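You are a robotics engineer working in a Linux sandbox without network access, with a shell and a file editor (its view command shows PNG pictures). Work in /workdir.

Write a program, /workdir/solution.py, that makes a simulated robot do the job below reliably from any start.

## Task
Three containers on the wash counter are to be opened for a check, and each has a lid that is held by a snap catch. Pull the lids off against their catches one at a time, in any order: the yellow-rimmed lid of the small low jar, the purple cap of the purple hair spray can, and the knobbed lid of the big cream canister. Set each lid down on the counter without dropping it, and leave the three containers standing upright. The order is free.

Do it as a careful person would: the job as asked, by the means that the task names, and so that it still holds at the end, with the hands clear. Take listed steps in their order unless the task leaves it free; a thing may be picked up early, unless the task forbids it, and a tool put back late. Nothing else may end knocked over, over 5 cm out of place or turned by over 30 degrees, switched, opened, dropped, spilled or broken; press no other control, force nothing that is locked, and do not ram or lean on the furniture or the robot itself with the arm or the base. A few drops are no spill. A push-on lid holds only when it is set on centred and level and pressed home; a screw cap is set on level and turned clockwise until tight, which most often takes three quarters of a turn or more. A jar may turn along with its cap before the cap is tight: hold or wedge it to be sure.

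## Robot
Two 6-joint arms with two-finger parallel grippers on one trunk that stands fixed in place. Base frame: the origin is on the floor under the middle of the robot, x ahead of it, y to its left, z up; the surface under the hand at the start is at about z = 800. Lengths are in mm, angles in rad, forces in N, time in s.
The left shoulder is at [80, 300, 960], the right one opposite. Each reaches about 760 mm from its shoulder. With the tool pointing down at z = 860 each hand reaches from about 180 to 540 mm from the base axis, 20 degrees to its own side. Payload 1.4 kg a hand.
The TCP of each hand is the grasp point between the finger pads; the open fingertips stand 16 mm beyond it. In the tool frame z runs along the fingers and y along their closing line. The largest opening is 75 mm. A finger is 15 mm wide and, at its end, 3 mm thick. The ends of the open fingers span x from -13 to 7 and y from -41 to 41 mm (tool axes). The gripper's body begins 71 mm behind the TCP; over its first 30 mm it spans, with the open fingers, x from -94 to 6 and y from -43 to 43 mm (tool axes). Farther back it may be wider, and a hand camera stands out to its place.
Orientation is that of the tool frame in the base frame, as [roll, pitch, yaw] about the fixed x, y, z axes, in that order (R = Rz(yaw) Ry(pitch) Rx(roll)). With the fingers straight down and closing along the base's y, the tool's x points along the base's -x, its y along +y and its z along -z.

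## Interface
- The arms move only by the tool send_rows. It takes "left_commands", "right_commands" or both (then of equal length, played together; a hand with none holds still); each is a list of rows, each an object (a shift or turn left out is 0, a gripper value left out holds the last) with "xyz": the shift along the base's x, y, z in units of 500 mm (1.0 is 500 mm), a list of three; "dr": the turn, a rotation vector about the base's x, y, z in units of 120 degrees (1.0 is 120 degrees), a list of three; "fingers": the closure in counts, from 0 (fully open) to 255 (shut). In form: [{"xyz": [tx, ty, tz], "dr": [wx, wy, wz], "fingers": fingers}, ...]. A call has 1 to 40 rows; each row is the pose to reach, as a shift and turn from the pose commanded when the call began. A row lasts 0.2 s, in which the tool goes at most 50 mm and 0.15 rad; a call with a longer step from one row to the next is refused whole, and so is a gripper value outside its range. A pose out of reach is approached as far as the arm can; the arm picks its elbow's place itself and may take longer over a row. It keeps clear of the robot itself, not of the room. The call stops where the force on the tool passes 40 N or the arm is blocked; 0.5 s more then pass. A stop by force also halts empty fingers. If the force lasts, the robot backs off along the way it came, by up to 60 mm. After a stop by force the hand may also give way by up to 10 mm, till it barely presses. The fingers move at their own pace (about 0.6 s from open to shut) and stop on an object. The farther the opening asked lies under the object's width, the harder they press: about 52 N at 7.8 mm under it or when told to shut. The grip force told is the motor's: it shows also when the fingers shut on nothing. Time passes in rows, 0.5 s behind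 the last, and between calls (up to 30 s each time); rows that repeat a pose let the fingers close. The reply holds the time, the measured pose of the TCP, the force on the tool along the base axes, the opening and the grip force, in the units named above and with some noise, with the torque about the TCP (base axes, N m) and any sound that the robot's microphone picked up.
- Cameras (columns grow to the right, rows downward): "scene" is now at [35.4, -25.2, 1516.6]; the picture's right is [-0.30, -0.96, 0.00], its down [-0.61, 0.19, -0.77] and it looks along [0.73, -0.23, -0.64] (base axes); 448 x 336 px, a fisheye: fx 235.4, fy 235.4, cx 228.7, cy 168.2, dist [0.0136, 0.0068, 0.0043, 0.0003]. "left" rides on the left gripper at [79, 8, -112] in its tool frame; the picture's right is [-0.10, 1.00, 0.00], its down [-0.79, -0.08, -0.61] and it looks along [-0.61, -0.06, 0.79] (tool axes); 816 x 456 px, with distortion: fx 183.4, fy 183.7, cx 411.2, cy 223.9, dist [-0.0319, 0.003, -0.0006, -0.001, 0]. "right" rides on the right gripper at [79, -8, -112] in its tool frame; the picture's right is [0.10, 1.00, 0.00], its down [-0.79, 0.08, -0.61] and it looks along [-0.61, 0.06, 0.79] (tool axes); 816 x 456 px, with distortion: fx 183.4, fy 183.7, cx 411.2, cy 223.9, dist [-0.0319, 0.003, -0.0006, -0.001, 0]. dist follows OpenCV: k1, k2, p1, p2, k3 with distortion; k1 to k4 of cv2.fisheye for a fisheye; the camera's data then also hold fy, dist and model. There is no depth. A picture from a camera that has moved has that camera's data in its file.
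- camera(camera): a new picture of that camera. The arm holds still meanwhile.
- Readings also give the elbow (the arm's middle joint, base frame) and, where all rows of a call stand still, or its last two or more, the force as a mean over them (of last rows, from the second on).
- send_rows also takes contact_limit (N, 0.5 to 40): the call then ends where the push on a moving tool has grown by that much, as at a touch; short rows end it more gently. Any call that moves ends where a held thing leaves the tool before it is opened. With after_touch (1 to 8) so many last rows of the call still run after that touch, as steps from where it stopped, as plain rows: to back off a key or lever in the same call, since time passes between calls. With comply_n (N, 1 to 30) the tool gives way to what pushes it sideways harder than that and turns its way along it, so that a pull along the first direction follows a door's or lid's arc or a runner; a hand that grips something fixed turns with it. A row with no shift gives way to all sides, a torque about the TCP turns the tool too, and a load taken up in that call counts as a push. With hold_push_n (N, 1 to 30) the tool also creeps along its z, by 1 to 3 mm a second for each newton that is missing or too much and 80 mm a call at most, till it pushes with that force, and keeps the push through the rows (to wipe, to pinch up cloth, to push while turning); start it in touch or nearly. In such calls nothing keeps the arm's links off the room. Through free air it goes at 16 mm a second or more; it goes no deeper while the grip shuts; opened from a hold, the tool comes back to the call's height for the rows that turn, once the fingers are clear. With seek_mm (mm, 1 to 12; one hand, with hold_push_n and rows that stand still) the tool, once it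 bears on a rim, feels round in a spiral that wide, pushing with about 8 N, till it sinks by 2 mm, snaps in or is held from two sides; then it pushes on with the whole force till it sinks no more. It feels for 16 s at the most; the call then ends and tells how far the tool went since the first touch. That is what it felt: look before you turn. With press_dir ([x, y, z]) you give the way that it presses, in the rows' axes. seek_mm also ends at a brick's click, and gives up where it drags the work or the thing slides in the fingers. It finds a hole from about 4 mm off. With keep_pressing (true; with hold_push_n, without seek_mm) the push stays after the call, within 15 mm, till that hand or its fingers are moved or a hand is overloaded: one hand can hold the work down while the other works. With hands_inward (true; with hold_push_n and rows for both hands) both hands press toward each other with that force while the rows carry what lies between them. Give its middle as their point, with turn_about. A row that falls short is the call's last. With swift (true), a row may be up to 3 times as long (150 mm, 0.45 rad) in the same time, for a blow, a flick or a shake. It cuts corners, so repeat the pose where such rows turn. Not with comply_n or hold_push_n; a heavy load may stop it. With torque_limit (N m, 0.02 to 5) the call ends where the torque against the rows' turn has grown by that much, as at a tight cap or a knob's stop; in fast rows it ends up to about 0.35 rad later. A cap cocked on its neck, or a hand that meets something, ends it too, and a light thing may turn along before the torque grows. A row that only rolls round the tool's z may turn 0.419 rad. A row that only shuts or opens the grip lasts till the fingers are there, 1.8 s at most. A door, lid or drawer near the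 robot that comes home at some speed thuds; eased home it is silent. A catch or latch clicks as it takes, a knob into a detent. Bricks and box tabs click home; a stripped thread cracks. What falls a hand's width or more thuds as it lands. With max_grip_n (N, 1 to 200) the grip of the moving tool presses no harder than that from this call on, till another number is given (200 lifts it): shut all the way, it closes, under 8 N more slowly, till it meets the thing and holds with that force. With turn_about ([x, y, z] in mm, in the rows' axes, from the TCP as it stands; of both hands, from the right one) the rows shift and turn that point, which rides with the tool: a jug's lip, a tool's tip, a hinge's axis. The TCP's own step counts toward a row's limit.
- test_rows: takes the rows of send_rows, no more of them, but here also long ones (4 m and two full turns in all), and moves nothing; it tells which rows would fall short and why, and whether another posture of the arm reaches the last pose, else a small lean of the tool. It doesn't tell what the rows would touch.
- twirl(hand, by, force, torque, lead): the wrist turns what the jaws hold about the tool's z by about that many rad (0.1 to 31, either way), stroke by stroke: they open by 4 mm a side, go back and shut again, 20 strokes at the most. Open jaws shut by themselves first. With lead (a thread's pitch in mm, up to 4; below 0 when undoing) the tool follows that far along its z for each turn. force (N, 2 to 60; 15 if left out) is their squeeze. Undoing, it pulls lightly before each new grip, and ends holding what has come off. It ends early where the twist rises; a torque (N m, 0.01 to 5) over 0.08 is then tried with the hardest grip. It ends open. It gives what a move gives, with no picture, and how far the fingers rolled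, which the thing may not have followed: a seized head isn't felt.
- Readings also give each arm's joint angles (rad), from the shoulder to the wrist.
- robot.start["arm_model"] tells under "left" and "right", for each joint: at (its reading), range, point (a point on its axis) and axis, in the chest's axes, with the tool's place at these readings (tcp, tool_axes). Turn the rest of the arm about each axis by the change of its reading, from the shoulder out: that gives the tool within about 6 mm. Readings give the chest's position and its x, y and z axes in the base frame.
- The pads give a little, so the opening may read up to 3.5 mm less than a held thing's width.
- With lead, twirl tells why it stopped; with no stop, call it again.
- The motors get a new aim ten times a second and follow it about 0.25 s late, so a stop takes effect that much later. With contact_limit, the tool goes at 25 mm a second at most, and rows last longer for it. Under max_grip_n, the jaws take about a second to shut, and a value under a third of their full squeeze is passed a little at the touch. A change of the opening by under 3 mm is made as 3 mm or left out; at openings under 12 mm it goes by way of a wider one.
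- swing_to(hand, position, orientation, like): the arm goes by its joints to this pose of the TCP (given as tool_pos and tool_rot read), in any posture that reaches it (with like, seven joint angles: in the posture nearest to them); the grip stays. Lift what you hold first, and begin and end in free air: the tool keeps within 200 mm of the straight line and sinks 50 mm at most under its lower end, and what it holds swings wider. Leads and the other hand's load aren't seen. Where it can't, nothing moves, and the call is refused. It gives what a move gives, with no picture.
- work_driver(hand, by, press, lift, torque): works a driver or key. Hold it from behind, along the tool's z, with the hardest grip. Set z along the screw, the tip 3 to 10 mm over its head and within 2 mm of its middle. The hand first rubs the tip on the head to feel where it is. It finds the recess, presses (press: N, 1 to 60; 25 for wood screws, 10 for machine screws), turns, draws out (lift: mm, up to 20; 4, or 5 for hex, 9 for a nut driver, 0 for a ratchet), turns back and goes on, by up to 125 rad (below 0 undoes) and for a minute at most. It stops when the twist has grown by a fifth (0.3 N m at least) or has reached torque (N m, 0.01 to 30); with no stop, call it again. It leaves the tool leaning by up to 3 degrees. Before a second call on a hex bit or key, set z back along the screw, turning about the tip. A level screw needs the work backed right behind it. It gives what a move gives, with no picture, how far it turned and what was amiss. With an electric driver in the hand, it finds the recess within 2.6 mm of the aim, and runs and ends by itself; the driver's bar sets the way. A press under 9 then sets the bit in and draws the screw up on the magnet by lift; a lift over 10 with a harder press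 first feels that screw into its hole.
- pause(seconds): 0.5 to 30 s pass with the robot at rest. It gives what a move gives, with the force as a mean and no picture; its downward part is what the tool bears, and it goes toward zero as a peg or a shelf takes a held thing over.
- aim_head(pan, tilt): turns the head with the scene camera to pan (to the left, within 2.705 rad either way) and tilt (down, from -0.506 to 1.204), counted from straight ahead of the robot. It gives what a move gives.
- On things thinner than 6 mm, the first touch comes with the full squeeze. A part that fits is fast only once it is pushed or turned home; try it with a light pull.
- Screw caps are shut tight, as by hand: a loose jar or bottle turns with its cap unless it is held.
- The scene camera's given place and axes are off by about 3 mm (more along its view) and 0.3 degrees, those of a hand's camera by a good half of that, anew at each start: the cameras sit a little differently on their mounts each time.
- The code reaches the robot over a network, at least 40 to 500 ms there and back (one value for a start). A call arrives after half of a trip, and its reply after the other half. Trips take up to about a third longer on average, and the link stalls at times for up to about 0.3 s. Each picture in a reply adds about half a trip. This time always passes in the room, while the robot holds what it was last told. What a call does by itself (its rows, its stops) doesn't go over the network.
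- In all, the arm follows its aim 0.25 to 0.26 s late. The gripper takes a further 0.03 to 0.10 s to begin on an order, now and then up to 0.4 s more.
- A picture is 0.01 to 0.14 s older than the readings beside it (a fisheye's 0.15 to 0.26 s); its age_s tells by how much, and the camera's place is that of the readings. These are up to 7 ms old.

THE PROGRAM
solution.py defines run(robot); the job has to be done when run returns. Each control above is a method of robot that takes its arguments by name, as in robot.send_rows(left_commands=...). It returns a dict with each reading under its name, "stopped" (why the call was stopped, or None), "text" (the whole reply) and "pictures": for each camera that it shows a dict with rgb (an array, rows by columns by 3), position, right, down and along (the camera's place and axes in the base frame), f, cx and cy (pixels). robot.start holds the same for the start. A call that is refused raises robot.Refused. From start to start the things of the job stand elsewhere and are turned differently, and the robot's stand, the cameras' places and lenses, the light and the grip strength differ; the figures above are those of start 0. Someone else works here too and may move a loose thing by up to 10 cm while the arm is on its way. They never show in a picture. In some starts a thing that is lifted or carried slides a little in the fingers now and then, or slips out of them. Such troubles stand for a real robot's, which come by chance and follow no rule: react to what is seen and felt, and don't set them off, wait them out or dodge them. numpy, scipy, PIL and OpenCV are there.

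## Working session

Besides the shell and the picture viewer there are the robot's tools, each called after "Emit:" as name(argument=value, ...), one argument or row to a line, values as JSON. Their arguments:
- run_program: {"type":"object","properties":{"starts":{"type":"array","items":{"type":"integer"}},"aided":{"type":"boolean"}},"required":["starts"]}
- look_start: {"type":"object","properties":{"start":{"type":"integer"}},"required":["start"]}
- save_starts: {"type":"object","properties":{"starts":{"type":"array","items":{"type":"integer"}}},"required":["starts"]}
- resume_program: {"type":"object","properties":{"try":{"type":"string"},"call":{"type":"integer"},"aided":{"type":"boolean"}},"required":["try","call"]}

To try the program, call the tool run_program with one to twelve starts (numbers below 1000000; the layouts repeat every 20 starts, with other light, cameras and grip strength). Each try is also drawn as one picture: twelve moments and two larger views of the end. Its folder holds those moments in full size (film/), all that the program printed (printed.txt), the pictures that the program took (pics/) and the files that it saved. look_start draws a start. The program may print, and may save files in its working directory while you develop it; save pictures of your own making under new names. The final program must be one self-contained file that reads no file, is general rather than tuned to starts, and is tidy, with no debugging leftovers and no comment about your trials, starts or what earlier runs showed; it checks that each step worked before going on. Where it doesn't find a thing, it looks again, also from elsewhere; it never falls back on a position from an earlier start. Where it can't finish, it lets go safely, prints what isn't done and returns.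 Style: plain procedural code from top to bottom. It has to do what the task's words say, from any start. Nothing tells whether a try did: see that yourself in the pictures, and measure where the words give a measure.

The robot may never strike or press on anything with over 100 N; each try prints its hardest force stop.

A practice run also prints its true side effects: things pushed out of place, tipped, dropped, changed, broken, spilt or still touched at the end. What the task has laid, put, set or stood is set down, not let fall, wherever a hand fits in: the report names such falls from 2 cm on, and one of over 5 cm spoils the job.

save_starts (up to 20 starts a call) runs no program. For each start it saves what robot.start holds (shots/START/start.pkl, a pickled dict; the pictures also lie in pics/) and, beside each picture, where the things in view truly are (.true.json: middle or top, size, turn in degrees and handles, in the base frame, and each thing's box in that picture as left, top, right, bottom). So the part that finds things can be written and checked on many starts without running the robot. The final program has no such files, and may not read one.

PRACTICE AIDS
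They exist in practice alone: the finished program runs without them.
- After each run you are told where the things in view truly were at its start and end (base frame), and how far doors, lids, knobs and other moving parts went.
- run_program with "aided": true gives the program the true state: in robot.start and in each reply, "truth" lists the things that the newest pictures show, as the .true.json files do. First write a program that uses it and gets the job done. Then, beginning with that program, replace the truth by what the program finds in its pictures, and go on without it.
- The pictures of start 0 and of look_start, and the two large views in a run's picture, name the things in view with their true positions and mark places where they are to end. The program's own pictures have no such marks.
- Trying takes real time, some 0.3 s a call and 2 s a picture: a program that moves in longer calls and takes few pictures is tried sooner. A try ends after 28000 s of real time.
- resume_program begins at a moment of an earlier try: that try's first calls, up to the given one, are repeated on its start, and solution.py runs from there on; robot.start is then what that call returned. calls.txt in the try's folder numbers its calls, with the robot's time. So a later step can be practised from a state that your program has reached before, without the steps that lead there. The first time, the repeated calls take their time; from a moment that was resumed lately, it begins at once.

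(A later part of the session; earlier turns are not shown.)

```bash
cd /workdir; ls; wc -l p1.py p2.py p3.py; cat p1.py
```

```text
__pycache__
a.png
ap.py
b.png
bak
body.py
body2.py
cal.py
cal2.py
cal3.py
cal_band.py
cal_lid.py
col.py
cols.py
core.py
crop.py
dev.py
faults.json
feat.py
fl.py
fr.py
geo.py
jl.py
knob.pkl
lag.py
last.sh
lg.py
lib.py
mont.py
motion.py
obs.pkl
p1.py
p2.py
p3.py
pc.txt
pics
pj.txt
prog.py
pt.py
rect.py
rel.py
rel2.py
replay.py
replay_band.py
rig2.py
runs
s2.py
search.py
shots
shp.py
sol_dev.py
solution.py
st.py
start0
sv.py
t1.py
tab.py
tile0.png
tile1.png
tv.sh
vision.py
vt.py
vt_draw.py
  250 p1.py
  519 p2.py
  308 p3.py
 1077 total
import re
from functools import cache
from itertools import product

import cv2
import numpy as np
from scipy.ndimage import map_coordinates
from scipy.optimize import least_squares
from scipy.spatial.distance import cdist
from scipy.spatial.transform import Rotation

# Lengths are in mm. A pose is a 4 x 4 matrix in the base frame.
SIDE = {'left': 1, 'right': -1}
OTHER = {'left': 'right', 'right': 'left'}
COUNTER = 800.0
HEAD_TILT = 0.85
UP = np.array([0.0, 0.0, 1.0])

UPPER_ARM, FOREARM, WRIST_LINK, ELBOW_BEND = 264.0, 252.3, 74.0, 0.2403
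WRIST_TO_TCP = np.array([44.3, 0.0, 166.4])
JOINT_MIN = np.array([-2.5, -1.53, 0.45, -1.535, -1.53, -2.059])
JOINT_MAX = np.array([2.5, 2.05, 3.05, 1.535, 1.53, 2.059])
JOINT_MARGIN = np.array([0.12, 0.12, 0.28, 0.12, 0.12, 0.12])      # what a plan leaves to each limit
JOINT_STIFFNESS = np.array([80e3, 80e3, 80e3, 10e3, 10e3, 10e3])  # N mm / rad
JOINT_FRICTION = np.array([4, 10, 8, 6, 7, 5]) / 1000              # rad by which a moving joint trails
JOINT_DOUBT = np.radians([1.2, 1.5, 1.2, 2.0, 2.0, 2.8])           # how far a joint's reading may be off

# Per container: the colour of its lid's grasp part, the height of the grasp point over the counter and over
# the lid's lower edge, the widths that the fingers meet, and the coloured part's profile as (height from
# the grasp point, radius). The can's label isn't purple all round, so that stretch is left out.
SHAPES = {
    'jar': dict(colour='yellow', height=48, depth=5, lid_width=72, body_width=63, radius=36, top=53,
                profile=[(-2.5, 34.8), (4.5, 34.8)], skirt=0.905),
    'can': dict(colour='purple', height=153, depth=30, lid_width=48, body_width=48, radius=24, top=166,
                profile=[(-143.5, 23.2), (13, 23.2)], label=(-130, -26)),
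    'canister': dict(colour='brown', height=161.5, depth=39, lid_width=20, radius=56, top=150,
                     profile=[(-6.4, 5.5), (-3.4, 10), (0.5, 10.5), (3.4, 9.2), (5.5, 5.5)]),
}
LIDS = dict(SHAPES, can=dict(colour='purple', profile=[(-29, 23.2), (13, 23.2)]))
CANISTER_LID = dict(profile=[(-38.5, 54), (-22.5, 54), (-17, 40.5), (-13.5, 21), (-12, 6)])
CONTRAST = {'yellow': 0.8, 'purple': 0.3, 'brown': 0.2}
JAR_TIP = 35              # degrees by which the low jar is tipped, so that the second hand fits under its lid
JAR_PINCH = (0, 0, -39)   # where the second hand then holds it, from the middle of the lid

arms = {}          # per hand: joint angles, commanded angles, their estimated error, finger gap, the lid it carries
places = {}        # x, y of each container
homes = {}         # x, y at which a container belongs that has been taken aside
unlatched = set()  # the containers whose catch has let go
laid = {}          # x, y of each lid on the counter
counter = {}       # the map of the bare counter
job = dict(name=None, held=None, reserved=[])   # the container in work and in a hand; counter space to keep free


class Setback(Exception):
    """A step did not work out."""


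# ---------------------------------------------------------------- geometry

def shift(x, y, z):
    pose = np.eye(4)
    pose[:3, 3] = x, y, z
    return pose


def turn(axis, angle):
    i, j = {'x': (1, 2), 'y': (2, 0), 'z': (0, 1)}[axis]
    pose = np.eye(4)
    pose[i, i] = pose[j, j] = np.cos(angle)
    pose[j, i], pose[i, j] = np.sin(angle), -np.sin(angle)
    return pose


def spin(vector):
    pose = np.eye(4)
    pose[:3, :3] = cv2.Rodrigues(np.asarray(vector, float))[0]
    return pose


def apply(pose, points):
    return np.asarray(points, float) @ pose[:3, :3].T + pose[:3, 3]


def difference(start, end):
    """The shift and the rotation vector that lead from one pose to another."""
    return end[:3, 3] - start[:3, 3], Rotation.from_matrix(end[:3, :3] @ start[:3, :3].T).as_rotvec()


def grasp(point, heading, tilt, pad):
    """The tool pose that has `point` at `pad` (tool x, z), tilted from straight down towards `heading`."""
    return (shift(*point) @ turn('z', np.radians(heading)) @ turn('y', np.pi - np.radians(tilt))
            @ shift(-pad[0], 0, -pad[1]))


def forward(hand, q):
    """The frames of shoulder, elbow, wrist pitch, wrist swing and tool."""
    shoulder = shift(60, 300 * SIDE[hand], 960) @ turn('z', q[0]) @ shift(20, 0, 0) @ turn('y', q[1])
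    elbow = shoulder @ shift(0, 0, UPPER_ARM) @ turn('y', q[2] - ELBOW_BEND)
    pitch = elbow @ shift(0, 0, FOREARM) @ turn('y', q[3] + ELBOW_BEND)
    swing = pitch @ shift(0, 0, WRIST_LINK) @ turn('x', -q[4])
    return shoulder, elbow, pitch, swing, swing @ turn('z', q[5]) @ shift(*WRIST_TO_TCP)


def inverse(hand, pose):
    """The joint angles for a tool pose; beyond its reach, the arm stretches towards it."""
    wrist = apply(pose, -WRIST_TO_TCP) - [60, 300 * SIDE[hand], 960]
    azimuth = np.arctan2(wrist[1], wrist[0])
    local = turn('z', -azimuth) @ pose
    swing = np.arcsin(np.clip(local[1, 2], -1, 1))
    pitch = np.arctan2(local[0, 2], local[2, 2]) % (2 * np.pi)
    roll = turn('x', swing) @ turn('y', -pitch) @ local
    out = np.hypot(wrist[0], wrist[1]) - 20 - WRIST_LINK * np.sin(pitch)
    rise = wrist[2] - WRIST_LINK * np.cos(pitch)
    cosine = (out ** 2 + rise ** 2 - UPPER_ARM ** 2 - FOREARM ** 2) / (2 * UPPER_ARM * FOREARM)
    bend = max(np.arccos(np.clip(cosine, -1, 1)), JOINT_MIN[2] - ELBOW_BEND)
    shoulder = np.arctan2(out, rise) - np.arctan2(FOREARM * np.sin(bend), UPPER_ARM + FOREARM * np.cos(bend))
    elbow = bend + ELBOW_BEND
    return np.array([azimuth, shoulder, elbow, pitch - shoulder - elbow, swing, np.arctan2(roll[1, 0], roll[0, 0])])


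def postures_for(hand, poses):
    """The joint angles for each pose, or None if one of them comes near a joint's limit."""
    postures = []
    for pose in poses:
        postures.append(inverse(hand, pose))
        if np.any(np.minimum(postures[-1] - JOINT_MIN, JOINT_MAX - postures[-1]) < JOINT_MARGIN):
            return None
    return postures


@cache
def hand_spheres(hand, gap):
    """The gripper and its camera as spheres (x, y, z, radius) in the tool frame; the first rows are the fingers."""
    fingers = []
    for z in (14.5, 8, 1, -7, -16, -26, -37, -49, -61):
        radius = np.interp(-z, [-16, 60], [1.5, 11])
        edge = np.interp(-z, [-16, 35, 49, 55], [-8, -48, -70, -94])
        for x in np.linspace(edge + radius, 7 - radius, 5):
            fingers += [(x, side * (min(gap / 2 + radius, 46 - radius)), z, radius) for side in (1, -1)]
    rail = [(x, y, -77, 6) for x in np.linspace(-89, 1, 8) for y in np.linspace(-39, 39, 7)]
    motor = [(-44, 0, z, 36) for z in (-110, -135, -160)]
    stalk = [(x, 4 * SIDE[hand], -121, 8) for x in np.linspace(0, 70, 6)]
    return np.array(fingers + rail + motor + stalk + [(85, 8 * SIDE[hand], -120, 16)])


def arm_spheres(hand, q, tool_spheres):
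    shoulder, elbow, pitch, swing, tool = forward(hand, q)
    links = [(apply(shoulder, np.outer(np.linspace(0, UPPER_ARM, 6), UP)), 48),
             (apply(elbow, np.outer(np.linspace(0, FOREARM, 7), UP)), 44),
             (apply(pitch, [(-45, 0, 30), (-45, 0, WRIST_LINK), (-85, 0, WRIST_LINK), (0, 0, WRIST_LINK)]), 40)]
    return np.vstack([np.c_[apply(tool, tool_spheres[:, :3]), tool_spheres[:, 3]]]
                     + [np.c_[centres, np.full(len(centres), radius)] for centres, radius in links])


def gap_between(a, b):
    return (cdist(a[:, :3], b[:, :3]) - a[:, 3:] - b[:, 3]).min()


def gap_to_cylinder(spheres, x, y, radius, top):
    across = np.hypot(spheres[:, 0] - x, spheres[:, 1] - y) - radius
    above = spheres[:, 2] - top
    outside = np.hypot(np.maximum(across, 0), np.maximum(above, 0))
    return (outside + np.minimum(np.maximum(across, above), 0) - spheres[:, 3]).min()


# ------------------------------------------------------------------ vision

def project(picture, points):
    axes = np.array([picture['right'], picture['down'], picture['along']])
    x, y, z = np.moveaxis((points - picture['position']) @ axes.T, -1, 0)
    k = picture['dist']
    if picture['model'] == 'fisheye':
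        off_axis = np.hypot(x, y) + 1e-9
        angle = np.arctan2(off_axis, z)
        scale = angle * np.polyval([k[3], k[2], k[1], k[0], 1], angle ** 2) / off_axis
        u, v = x * scale, y * scale
    else:
        x, y = np.clip([x, y] / np.maximum(z, 1), -3, 3)
        r2 = x * x + y * y
        scale = np.polyval([k[4], k[1], k[0], 1], r2)
        u = x * scale + 2 * k[2] * x * y + k[3] * (r2 + 2 * x * x)
        v = y * scale + 2 * k[3] * x * y + k[2] * (r2 + 2 * y * y)
    return np.stack([picture['f'] * u + picture['cx'], picture['fy'] * v + picture['cy']], -1)


def sample(image, pixels):
    if image.ndim == 3:
        return np.stack([sample(image[..., i], pixels) for i in range(3)], -1)
    return map_coordinates(image, [pixels[..., 1], pixels[..., 0]], order=1)


def plane(xs, ys, z):
    return np.stack(np.broadcast_arrays(xs[:, None], ys[None, :], z), -1)


def balanced(picture, around, reach):
    """The picture's colours as shares of the counter's colour near a place."""
    rgb = cv2.GaussianBlur(picture['rgb'].astype(np.float32), (0, 0), 0.6)
    span = np.linspace(-reach, reach, 40)
    colours = sample(rgb, project(picture, plane(around[0] + span, around[1] + span, COUNTER))).reshape(-1, 3)
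    colours = colours[colours.sum(1) > 0]
    lit = colours[colours.sum(1) >= np.median(colours.sum(1))]
    return rgb / np.median(lit, 0)


def tint(rgb, colour):
    """How strongly each pixel has a lid's colour: about 1 on the lid and 0 elsewhere."""
    r, g, b = np.moveaxis(np.log(rgb + 0.12), -1, 0)
    strength = {'yellow': (r + g) / 2 - b, 'purple': np.minimum(r - g, b - g), 'brown': np.minimum(r - g, g - b)}
    return np.clip(strength[colour] / CONTRAST[colour], 0, 1.3)


def outline(picture, shape, pose):
    """Points of a round thing, in its own frame, on the outline of its coloured part, and the outline's normals."""
    x, y, z = apply(np.linalg.inv(pose), picture['position'])
    angles = np.arctan2(y, x) + np.linspace(-np.pi, np.pi, 73)
    rings = np.array([[(r * np.cos(a), r * np.sin(a), height) for a in angles] for height, r in shape['profile']])
    points = rings.reshape(-1, 3)
    points = points[cv2.convexHull(project(picture, apply(pose, points)).astype(np.float32), returnPoints=False)[:, 0]]
    if 'skirt' in shape and z < 0:   # from below, the container hides all but the near side of its lid
        lower, upper = rings[:, rings[0, :, :2] @ [x, y] > 0]
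        inner = lower * [shape['skirt'], shape['skirt'], 1]
        points = np.vstack([upper, lower[-1:], inner[::-1], lower[:1]])
    points = np.vstack([points, points[:1]])
    pixels = project(picture, apply(pose, points))
    length = np.r_[0, np.cumsum(np.linalg.norm(np.diff(pixels, axis=0), axis=1))]
    stations = np.linspace(0, length[-1], 140, endpoint=False)
    points = np.stack([np.interp(stations, length, points[:, i]) for i in range(3)], -1)
    pixels = project(picture, apply(pose, points))
    tangents = np.roll(pixels, -1, 0) - np.roll(pixels, 1, 0)
    normals = tangents[:, ::-1] * [1, -1] / (np.linalg.norm(tangents, axis=1, keepdims=True) + 1e-9)
    low, high = shape.get('label', (0, 0))
    coloured = (points[:, 2] <= low) | (points[:, 2] >= high)
    return points[coloured], normals[coloured]


def edges(rgb, colour, pixels, normals, reach):
    """Where the coloured area ends along each normal, and whether there is such an edge at all."""
    offsets = np.arange(-reach, reach + 0.1, 0.5)
    along = pixels[:, None] + offsets[:, None] * normals[:, None]
    drop = sample(colour, along - 2 * normals[:, None]) - sample(colour, along + 2 * normals[:, None])
    best = np.argmax(drop - 0.02 * np.abs(offsets), axis=1)
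    found = along[np.arange(len(pixels)), best]
    ramp = sample(rgb, found[:, None] + np.linspace(-2.5, 2.5, 11)[:, None] * normals[:, None])
    step = ramp[:, :1] - ramp[:, -1:]
    inside = np.clip(((ramp - ramp[:, -1:]) * step).sum(2) / ((step ** 2).sum(2) + 1e-6), 0, 1)
    in_view = np.all((found > 4) & (found < np.array(colour.shape[::-1]) - 5), axis=1)
    return found + (0.5 * inside.sum(1) - 2.75)[:, None] * normals, (drop.max(1) > 0.4) & in_view
```

```bash
cd /workdir; cat p2.py
```

```text
def best_change(picture, shape, expected, doubt, contrast, widths):
    """Searches round an expected pose for the change that gives the most contrast across a thing's outline.

    A change is a shift along x, y, z and a lean about x, y; `doubt` is its covariance.
    """
    points, normals = outline(picture, shape, expected)
    spokes = points @ expected[:3, :3].T
    random = np.random.default_rng(0)
    centre, spread = np.zeros(5), 2 * doubt
    for count, width in zip((3000, 800, 800, 800), widths):
        trials = random.multivariate_normal(centre, spread, count)
        swung = np.cross(np.c_[trials[:, 3:], np.zeros(count)][:, None], spokes)
        pixels = project(picture, expected[:3, 3] + trials[:, None, :3] + spokes + swung)
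        score = contrast(pixels - width * normals, pixels + width * normals).mean(1)
        best = trials[np.argsort(0.004 * (trials @ np.linalg.inv(doubt) * trials).sum(1) - score)[:15]]
        centre, spread = best.mean(0), np.cov(best.T) + doubt / 60
    DBG['score'] = score.max()
    return centre


def range_by_lid(picture, expected, change, left_over):
    """Corrects the distance of the canister's small knob by the outline of the wide lid under it."""
    rgb = np.log(balanced(picture, expected[:2, 3], 90) + 0.05)
    knob = changed(expected, change)
    ray = np.r_[knob[:3, 3] - picture['position'], 0, 0]
    ray /= np.linalg.norm(ray)

    def contrast(inside, outside):
        step = sample(rgb, inside) - sample(rgb, outside)
        return np.tanh(4 * np.abs(step[..., 1]) + 8 * np.abs(step[..., 0] - step[..., 2]))

    doubt = np.diag([0.5, 0.5, 0.5, 0.06, 0.06]) ** 2 + 12 ** 2 * np.outer(ray, ray)
    farther = best_change(picture, CANISTER_LID, knob, doubt, contrast, (2.5, 2, 1.5, 1.5))
    DBG['lid'] = farther
    gain = left_over @ ray / (ray @ left_over @ ray + 1)
    return change + gain * (farther @ ray), left_over - np.outer(gain, ray @ left_over)


def fit_outline(picture, shape, expected, doubt):
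    """Fits a lid's coloured part to a hand camera's picture.

    Returns the change from the expected pose, its covariance and the share of the outline that was found.
    """
    rgb = balanced(picture, expected[:2, 3], 90)
    colour = tint(rgb, shape['colour'])
    whiten = np.linalg.inv(np.linalg.cholesky(doubt))

    def contrast(inside, outside):
        return sample(colour, inside) - sample(colour, outside)

    def misses(change):
        return ((project(picture, apply(changed(expected, change), points)) - found) * normals).sum(1)[valid]

    def costs(change):
        scaled = misses(change) / (0.3 * reach)
        return np.r_[0.5 * np.sign(scaled) * np.sqrt(np.log1p(scaled ** 2)), whiten @ change]

    centre = best_change(picture, shape, expected, doubt, contrast, (5, 4, 3, 3))
    for reach in (7, 4, 3, 2, 2):
        pose = changed(expected, centre)
        points, normals = outline(picture, shape, pose)
        found, valid = edges(rgb, colour, project(picture, apply(pose, points)), normals, reach)
        fit = least_squares(costs, centre, x_scale=np.sqrt(np.diag(doubt)))
        centre = fit.x
    DBG['fit'] = (project(picture, apply(changed(expected, centre), points)), found, valid, normals)
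    return centre, np.linalg.inv(fit.jac.T @ fit.jac), (np.abs(misses(centre)) < 1).sum() / len(points)


def changed(pose, change):
    result = spin([change[3], change[4], 0]) @ pose
    result[:3, 3] = pose[:3, 3] + change[:3]
    return result


def look(robot, hand, shape, expected, doubt):
    """Finds a lid with a hand's camera, corrects the arm's joint errors by it and returns its pose, or None."""
    arm, picture = arms[hand], dict(robot.camera(camera=hand)['pictures'][hand])
    correction = tool(hand) @ np.linalg.inv(tool_at(hand, arm['q'] - arm['error']))
    picture['position'] = apply(correction, picture['position'])
    for axis in ('right', 'down', 'along'):
        picture[axis] = correction[:3, :3] @ picture[axis]

    def seen_with(error):
        pose = tool(hand) @ np.linalg.inv(tool_at(hand, arm['q'] + error)) @ expected
        lean = np.cross(expected[:3, 2], pose[:3, 2])
        return np.r_[pose[:3, 3] - expected[:3, 3], lean[:2]]

    effect = np.array([seen_with(error) / 1e-4 for error in 1e-4 * np.eye(6)]).T
    arm_doubt = arm['doubt'] + np.diag(JOINT_DOUBT / 5) ** 2
    total = effect @ arm_doubt @ effect.T + np.diag(doubt) ** 2
    change, left_over, share = fit_outline(picture, shape, expected, total)
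    if shape is SHAPES['canister']:
        change, left_over = range_by_lid(picture, expected, change, left_over)
    surprise = np.sqrt(change @ np.linalg.solve(total, change))
    trace('look', hand, job['name'], change[:3], np.degrees(change[3:]), f'share {share:.2f} surprise {surprise:.1f}', picture=picture)
    if share < 0.35 or surprise > 5.5:
        return None
    gain = arm_doubt @ effect.T @ np.linalg.inv(total)
    in_hand = np.linalg.inv(tool(hand)) @ changed(expected, change)
    for key in ('q', 'aim', 'error'):
        arm[key] = arm[key] + gain @ change
    arm['doubt'] = arm_doubt - gain @ (total - left_over) @ gain.T
    return tool(hand) @ in_hand


def search(picture, shape, height, around=(0, 0), nearest=0, farthest=1000):
    """Looks for a lid at a given height and within a range of distances. Returns its x, y and a score."""
    rgb = balanced(picture, (520, 0), 250)
    colour = tint(rgb, shape['colour'])
    grid = plane(np.arange(180, 800, 2.0), np.arange(-560, 560, 2.0), height)
    patches = cv2.dilate((sample(colour, project(picture, grid)) > 0.45).astype(np.uint8), np.ones((3, 3)))
    best = None, 0
    for column, row, width, length, area in cv2.connectedComponentsWithStats(patches)[2][1:]:
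        if not 30 < area < 4000:
            continue
        cells = grid[row:row + length, column:column + width].reshape(-1, 3)
        points, normals = outline(picture, shape, shift(*cells.mean(0)))
        pixels = project(picture, cells[:, None] + points)
        contrast = sample(colour, pixels - 1.5 * normals) - sample(colour, pixels + 1.5 * normals)
        if shape['colour'] == 'brown':   # the knob is ringed by its light lid
            contrast -= np.clip(0.8 - sample(rgb[..., 1], pixels + 3 * normals), 0, 1)
        score = contrast.mean(1) - (0 if 'label' in shape else contrast.std(1))
        distance = np.linalg.norm(cells[:, :2] - around, axis=1)
        score[(distance < nearest) | (distance > farthest)] = 0
        if score.max() > best[1]:
            best = cells[score > 0.95 * score.max(), :2].mean(0), score.max()
    return best


def map_counter(picture):
    """For a grid of spots, the distance to the nearest thing that isn't bare counter."""
    grid = plane(np.arange(150, 800, 5.0), np.arange(-600, 600, 5.0), COUNTER)
    rgb = cv2.GaussianBlur(sample(balanced(picture, (520, 0), 250), project(picture, grid)), (0, 0), 1)
    r, g, b = np.moveaxis(np.log(rgb + 0.02), -1, 0)
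    steep = np.hypot(*np.gradient(g))
    bare = (np.abs(g + 0.1) < 0.6) & (np.abs((r + b) / 2 - g) < 0.065) & (b - r < 0.16) & (steep < 0.06)
    room = 5 * cv2.distanceTransform(np.pad(bare, 1).astype(np.uint8), cv2.DIST_L2, 5)[1:-1, 1:-1]
    edge = grid[np.argmax(bare[:, 70:170].mean(1) > 0.5), 0, 0]
    counter.update(spots=grid[..., :2].reshape(-1, 2), room=room.ravel(), edge=edge)
    DBG['map'] = rgb, bare
    trace('edge', edge)


def survey(picture, names=tuple(SHAPES)):
    """Updates the places of the closed containers from a picture. Returns how far each one that it shows has moved."""
    moved = {}
    for name in names:
        if name not in unlatched and name != job['held']:
            place, score = search(picture, SHAPES[name], COUNTER + SHAPES[name]['height'])
            trace('survey', name, place, round(float(score), 2))
            if score > 0.35:
                moved[name] = np.linalg.norm(place - places.setdefault(name, place))
                if moved[name] > 6:
                    places[name] = place
    return moved


# ------------------------------------------------------------------ motion

def read(reply):
    for hand in SIDE:
        pose = shift(*reply[hand + '_tool_pos'])
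        pose[:3, :3] = Rotation.from_euler('xyz', reply[hand + '_tool_rot']).as_matrix()
        q = inverse(hand, pose)
        arm = arms.setdefault(hand, dict(aim=q, error=np.zeros(6), doubt=np.diag(JOINT_DOUBT ** 2), load=None))
        arm.update(q=q + arm['error'], gap=reply[hand + '_finger_gap'])
    heard = re.findall('pop|snap', ' '.join(re.findall('heard.*', reply['text'])))
    if heard:
        (unlatched.add if heard[-1] == 'pop' else unlatched.discard)(job['name'])
    return reply


def tool_at(hand, q):
    return forward(hand, q)[-1]


def tool(hand):
    return tool_at(hand, arms[hand]['q'])


def jacobian(hand):
    """The tool's shift and turn per radian of each joint."""
    moves = [difference(tool(hand), tool_at(hand, arms[hand]['q'] + change)) for change in 1e-4 * np.eye(6)]
    return np.reshape(moves, (6, 6)).T / 1e-4


def play(robot, paths, opening=None, **options):
    """Sends each hand's joint angles as rows of tool poses."""
    for first in range(0, len(next(iter(paths.values()))), 40):
        commands, ends = {}, {}
        for hand, path in paths.items():
            error, rows = arms[hand]['error'], commands.setdefault(hand + '_commands', [])
            start = tool_at(hand, arms[hand]['aim'] - error)
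            for q in path[first:first + 40]:
                ends[hand] = np.clip(q - error, JOINT_MIN + 0.01, JOINT_MAX - 0.01) + error
                step, rotation = difference(start, tool_at(hand, ends[hand] - error))
                rows.append({'xyz': (step / 500).tolist(), 'dr': (rotation / np.radians(120)).tolist()})
                if opening is not None:
                    rows[-1]['fingers'] = int(round(255 * (1 - opening / 75)))
        reply = read(robot.send_rows(**commands, **options))
        fell_short = 'out of reach' in reply['text']
        for hand in paths:
            arms[hand]['aim'] = arms[hand]['q'] if reply['stopped'] or fell_short else ends[hand]
        if reply['stopped']:
            raise Setback(reply['stopped'])
        if fell_short:
            return


def rows_along(hand, q_at, step):
    """Samples q_at(0..1), easing in and out, so that the tool goes no farther than `step` in a row."""
    count = 1
    while True:
        path = [q_at(share) for share in (1 - np.cos(np.linspace(0, np.pi, count + 1))) / 2]
        moves = [difference(tool_at(hand, a), tool_at(hand, b)) for a, b in zip(path, path[1:])]
        worst = max(max(np.linalg.norm(shifted), 330 * np.linalg.norm(turned)) for shifted, turned in moves) / step
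        if worst <= 1:
            return path[1:]
        if count > 400:
            raise Setback('the ' + hand + ' arm cannot follow its path')
        count = max(count + 1, int(count * worst))


def joint_rows(hand, start, end, step):
    return rows_along(hand, lambda share: start + share * (end - start), step)


def steer(robot, hand, aim, step=15):
    path = joint_rows(hand, arms[hand]['aim'], aim, step)
    play(robot, {hand: path + path[-1:]})


def slide(robot, hand, goal, step=18):
    """Moves the tool along a straight line, leading each joint by what its friction will hold back."""
    arm, start = arms[hand], tool(hand)
    shifted, turned = difference(start, goal)
    lead = arm['aim'] - arm['q']
    needed = inverse(hand, goal) - arm['q']
    new_lead = np.where(np.abs(needed) > 0.004, JOINT_FRICTION * np.sign(needed), np.clip(lead, -0.01, 0.01))

    def q_at(share):
        pose = spin(share * turned) @ start
        pose[:3, 3] = start[:3, 3] + share * shifted
        return inverse(hand, pose) + lead + min(1, 3 * share) * (new_lead - lead)

    path = rows_along(hand, q_at, step)
    play(robot, {hand: path + path[-1:]})


def settle(robot, hand, goal, within):
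    """Corrects the command until the tool rests at the goal despite friction. Returns the distance left.

    Shoulder and elbow stick and then jump by some millimetres, so the other joints make up small errors.
    """
    arm, smooth, weights = arms[hand], [0, 3, 4, 5], np.repeat([1, 40], 3)
    for _ in range(10):
        off = np.concatenate(difference(tool(hand), goal))
        if np.linalg.norm(off[:3]) < within and np.linalg.norm(off[3:]) < 0.03:
            break
        effect, missing = jacobian(hand), np.zeros(6)
        missing[smooth] = np.linalg.lstsq(weights[:, None] * effect[:, smooth], weights * off, rcond=None)[0]
        rest = off - effect @ missing
        if np.linalg.norm(rest[:3]) > 0.8 * within or np.linalg.norm(rest[3:]) > 0.025:
            missing = inverse(hand, goal) - arm['q']
        lead = arm['aim'] - arm['q']
        reverses = (missing * lead < 0) & (np.abs(missing) > 0.002)
        lead = np.where(reverses, 0.3 * JOINT_FRICTION * np.sign(missing), np.clip(lead, -0.035, 0.035))
        steer(robot, hand, arm['q'] + missing + lead)
    return np.linalg.norm(tool(hand)[:3, 3] - goal[:3, 3])


def lead_for(hand, force, point):
    """How far the command has to lead the soft joints for the tool to exert a force at a point."""
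    return np.r_[force, np.cross(point - tool(hand)[:3, 3], force)] @ jacobian(hand) / JOINT_STIFFNESS


def ease_off(robot, hand):
    arm = arms[hand]
    steer(robot, hand, arm['q'] + np.clip(arm['aim'] - arm['q'], -JOINT_FRICTION, JOINT_FRICTION))


def grip(robot, hand, opening, force=200):
    play(robot, {hand: [arms[hand]['aim']] * 4}, opening, max_grip_n=force)


def holds(hand, width):
    return width - 4.5 < arms[hand]['gap'] < width + 2


# ---------------------------------------------------------------- planning

def tool_spheres(hand):
    spheres, load = hand_spheres(hand, round(arms[hand]['gap'])), arms[hand]['load']
    if load is None:
        return spheres
    name, pose = load
    radius, depth = SHAPES[name]['radius'], SHAPES[name]['depth']
    angles = np.linspace(0, 2 * np.pi, 16, endpoint=False)
    rim = apply(pose, [((radius - 5) * np.cos(a), (radius - 5) * np.sin(a), 5 - depth) for a in angles])
    return np.vstack([spheres, np.c_[rim, np.full(len(rim), 5)]])


def body_of(hand):
    return arm_spheres(hand, arms[hand]['q'], tool_spheres(hand))


def obstacles(ignore=None):
    """Upright cylinders (x, y, radius, top): the robot's trunk, the containers and the lids laid down."""
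    things = [(0, 0, 120, 1600)]
    for name, place in places.items():
        if name != ignore:
            things.append((*place, SHAPES[name]['radius'], COUNTER + SHAPES[name]['top']))
            if name not in unlatched:
                things.append((*place, 12, COUNTER + SHAPES[name]['height'] + 8))
    for name, place in laid.items():
        things.append((*place, SHAPES[name]['radius'], COUNTER + SHAPES[name]['depth'] + 12))
    return things


def clearance(spheres, ignore=None):
    """The least distance to the things on the counter, to the basin behind them and to the robot's stand."""
    x, _, z, radius = spheres.T
    basin = np.maximum(counter['edge'] + 330 - x, z - COUNTER - 125) - radius
    stand = np.maximum(x - 160, z - 862) - radius
    return min([basin.min(), stand.min()] + [gap_to_cylinder(spheres, *thing) for thing in obstacles(ignore)])


def route(hand, goal, margin=35):
    """Way points in joint space that keep clear of everything, as far as the start and the goal do."""
    spheres, other, start = tool_spheres(hand), body_of(OTHER[hand]), arms[hand]['q']

    def room_at(q):
        body = arm_spheres(hand, q, spheres)
        return np.array([clearance(body), (body[:, 2] - body[:, 3]).min() - COUNTER, gap_between(body, other)])

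    ends = [(q, room_at(q) - 3) for q in (start, goal)]

    def is_clear(a, b):
        for q in np.linspace(a, b, int(np.abs(b - a).max() / 0.03) + 2):
            needed = np.min([room + 60 * np.abs(q - end).max() for end, room in ends], axis=0)
            if np.any(room_at(q) < np.minimum(needed, margin)):
                return False
        return True

    if is_clear(start, goal):
        return [goal]
    random = np.random.default_rng(0)
    trees = [[[start]], [[goal]]]
    for attempt in range(1500):
        via = start + random.random() * (goal - start) + random.normal(0, 0.15 + attempt / 1000, 6)
        via = np.clip(via, JOINT_MIN + 0.1, JOINT_MAX - 0.1)
        if room_at(via).min() < margin:
            continue
        links = []
        for tree in trees:
            nearest = min(tree, key=lambda path: np.linalg.norm(path[-1] - via))
            link = next((path for path in (tree[0], nearest) if is_clear(path[-1], via)), None)
            if link:
                links.append(link)
                tree.append(link + [via])
        if len(links) == 2:
            return links[0][1:] + [via] + links[1][::-1]
    raise Setback('no free way for the ' + hand + ' arm')


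def travel(robot, hand, goal, step=42):
    stops = [arms[hand]['aim']] + route(hand, inverse(hand, goal))
    path = [q for a, b in zip(stops, stops[1:]) for q in joint_rows(hand, a, b, step)]
    play(robot, {hand: path + path[-1:]})
    if np.abs(stops[-1] - arms[hand]['q']).max() > 0.1:
        raise Setback('the ' + hand + ' arm did not arrive')


def parked(hand):
    return grasp((290, 390 * SIDE[hand], 1010), 20 * SIDE[hand], 35, (0, 0))


def upright(name, place):
    return shift(*place, COUNTER + SHAPES[name]['height'])


def on_container(name, lid):
    return lid[2, 3] > COUNTER + SHAPES[name]['height'] - 20


def tipped(place, heading, angle):
    """The jar's pose when it is tipped over the edge of its foot towards a heading."""
    edge = turn('z', np.radians(heading)) @ shift(SHAPES['jar']['body_width'] / 2, 0, -SHAPES['jar']['height'])
    return upright('jar', place) @ edge @ turn('y', np.radians(angle)) @ np.linalg.inv(edge)


def stations(point, heading, tilt, pad, steps):
    """The tool poses, in a thing's frame, by which a hand closes in: so far back and up from its hold, then there."""
    hold, way = grasp(point, heading, tilt, pad), turn('z', np.radians(heading))[:3, 0]
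    return [shift(*(up * UP - back * way)) @ hold for back, up in steps] + [hold]


def assess(hand, ignore, way, things, lift=0):
    """Rates a hand's way to a thing in each of the given poses; None if the arm can't reach all of it."""
    poses = [thing @ station for thing in things for station in way] + [things[-1] @ shift(0, 0, lift) @ way[-1]]
    postures = postures_for(hand, poses)
    if postures is None:
        return None
    bodies = [arm_spheres(hand, q, hand_spheres(hand, 75)) for q in postures]
    return dict(hand=hand, way=way, room=min(clearance(body, ignore) for body in bodies),
                strain=np.abs(postures[-1][4:]).sum(), bodies=bodies[-len(way) - 1:-1])


def plan_lift(name, lid):
    """The hand and its way to a lid that one hand can take."""
    ignore, options = name if on_container(name, lid) else None, []
    pad, tilts = {'canister': ((-1, 8.5), (45, 35, 55)), 'can': ((-1, 7), (40, 25)), 'jar': ((0, 12), (25, 32))}[name]
    for hand, tilt, heading in product(SIDE, tilts, range(-90, 91, 10)):
        pull = assess(hand, ignore, stations((0, 0, 0), heading, tilt, pad, [(60, 55), (27, 15)]), [lid], 60)
        if pull and pull['room'] > 15:
            options.append((min(pull['room'], 50) - 15 * pull['strain'] - abs(tilt - tilts[0]) / 2, pull))
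    if not options:
        raise Setback('the lid of the ' + name + ' is out of reach')
    return max(options, key=lambda option: option[0])[1]


def plan_pair(name):
    """The holding hand, the pulling hand and the nearest place at which both fit round a container."""
    radius, best = SHAPES[name]['radius'], None
    for aside in sorted(product(range(-200, 1, 25), range(-200, 201, 25)), key=np.linalg.norm):
        place = places[name] + aside
        if best and best[0] > 30 - np.linalg.norm(aside) / 8:
            break
        path = np.c_[np.linspace(places[name], place, 9), np.tile([COUNTER, radius], (9, 1))]
        if any(aside) and (place[0] < counter['edge'] + radius + 28 or clearance(path[1:], name) < 12):
            continue
        for hold, pull, bonus in (can_pairs if name == 'can' else jar_pairs)(place):
            room = min(hold['room'], pull['room'])
            score = min(room, 30) - np.linalg.norm(aside) / 8
            rank = score + bonus + min(room, 60) / 5 - hold['strain'] - pull['strain']
            if room > 12 and (best is None or rank > best[1]):
                best = score, rank, hold, pull, place
    if best is None:
        raise Setback('the hands do not fit round the ' + name)
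    trace('plan ' + name, best[2]['hand'], best[2]['heading'], best[2].get('swing'), 'aside', best[4] - places[name], 'pull', best[3]['heading'], best[3]['tilt'], f"apart {best[3]['apart']:.0f} room {best[2]['room']:.0f} {best[3]['room']:.0f}")
    return best[2:]


def can_pairs(place):
    """Ways to hold the can from one side and pull its cap from the other; the holder may swing it on the way there."""
    thing = upright('can', place)
    for hand, heading in product(SIDE, range(60, 121, 10)):
        heading *= -SIDE[hand]
        pulls = []
        for offset, tilt in product((170, 180, 190), (28, 40, 53)):
            way = stations((0, 0, 0), heading + offset, tilt, (-1, 7), [(55, 50), (28, 20)])
            pull = assess(OTHER[hand], 'can', way, [thing], 45)
            if pull:
                pulls.append(dict(pull, heading=heading + offset, tilt=tilt))
        for swing in range(0, 61, 10) if pulls else ():
            swung = turn('z', np.radians(swing * SIDE[hand]))
            way = stations((0, 0, -66), heading, 78, (-1, 9), [(80, 35), (35, 6)])
            ends = [upright('can', end) @ swung for end in (places['can'], homes.get('can', places['can']))]
            hold = assess(hand, 'can', way, ends + [thing])
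            for pull in pulls if hold else ():
                apart = min(gap_between(hold['bodies'][-1], body) for body in pull['bodies'])
                if apart > 10:
                    yield dict(hold, swung=swung, heading=heading, swing=swing), dict(pull, apart=apart), apart - swing / 3


def jar_pairs(place):
    """Ways to tip the jar by its lid and to take its body with the other hand from the raised side."""
    for hand, heading in product(SIDE, range(-90, 91, 10)):
        leaning = shift(0, 0, 3) @ tipped(place, heading, JAR_TIP)
        way = stations(JAR_PINCH, heading, 88, (-1, 9), [(85, -8), (44, 0)])
        hold = assess(hand, 'jar', way, [tipped(homes.get('jar', places['jar']), heading, JAR_TIP), leaning])
        for offset, tilt in product((75, 90, 105), (18, 25, 32)) if hold and hold['room'] > 12 else ():
            across = heading + offset * SIDE[hand]
            way = stations((0, 0, 0), across, tilt, (0, 12), [(60, 50), (28, 8)])
            pull = assess(OTHER[hand], 'jar', way, [upright('jar', places['jar']), leaning], 35)
            if pull:
                apart = min(gap_between(pull['bodies'][-1], body) for body in hold['bodies'])
                if apart > 6:
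                    yield dict(hold, heading=heading), dict(pull, heading=across, tilt=tilt, apart=apart), 2 * apart


def low_parts(spheres):
    """Circles (x, y, radius) under those spheres that a lid on the counter would be in the way of."""
    return list(spheres[spheres[:, 2] - spheres[:, 3] < COUNTER + 70][:, [0, 1, 3]])


def working_space(name):
    """Circles on the counter that two hands will need for opening a container."""
    try:
        hold, pull, place = plan_pair(name)
    except Setback:
        return []
    path = [(x, y, SHAPES[name]['radius']) for x, y in np.linspace(places[name], place, 9)]
    return path + low_parts(np.vstack(hold['bodies'] + pull['bodies']))


def plan_spot(hand, keep_clear):
    """A bare spot for the carried lid, well away from the closed containers, and the tool pose that lays it there."""
    name, held = arms[hand]['load']
    shape, spots = SHAPES[name], counter['spots']
    spheres, beside = tool_spheres(hand), body_of(OTHER[hand])
    pointing = np.arctan2(*np.cross(np.linalg.inv(held)[:3, 1], UP)[1::-1])
    cost = np.linalg.norm(spots - places[name], axis=1) / 2 - 3 * np.minimum(counter['room'] - shape['radius'], 40)
    for other in set(places) - unlatched:
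        cost -= np.minimum(np.linalg.norm(spots - places[other], axis=1), 260)
    front = (spots[:, 0] > counter['edge'] + 10 + shape['radius']) & (spots[:, 0] < counter['edge'] + 235 - shape['radius'])
    for margin, reserved in ((28, job['reserved']), (14, job['reserved']), (14, []), (6, [])):
        free = front & (counter['room'] > shape['radius'] + margin - 8)
        for x, y, radius in [thing[:3] for thing in obstacles()] + list(keep_clear) + reserved:
            free &= np.hypot(spots[:, 0] - x, spots[:, 1] - y) > radius + shape['radius'] + margin
        for spot, swing in product(spots[free][np.argsort(cost[free])][::3], (0, 0.5, -0.5)):
            azimuth = np.arctan2(spot[1] - 300 * SIDE[hand], spot[0] - 60)
            pose = shift(*spot, COUNTER + shape['depth']) @ turn('z', azimuth + swing - pointing) @ np.linalg.inv(held)
            postures = postures_for(hand, (pose, shift(0, 0, 45) @ pose, pose @ shift(0, 0, -70)))
            if postures:
                bodies = [arm_spheres(hand, q, spheres) for q in postures]
                if min(min(clearance(body), gap_between(body, beside)) for body in bodies) > margin:
                    return spot, pose
    raise Setback('no free spot for the lid of the ' + name)
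```

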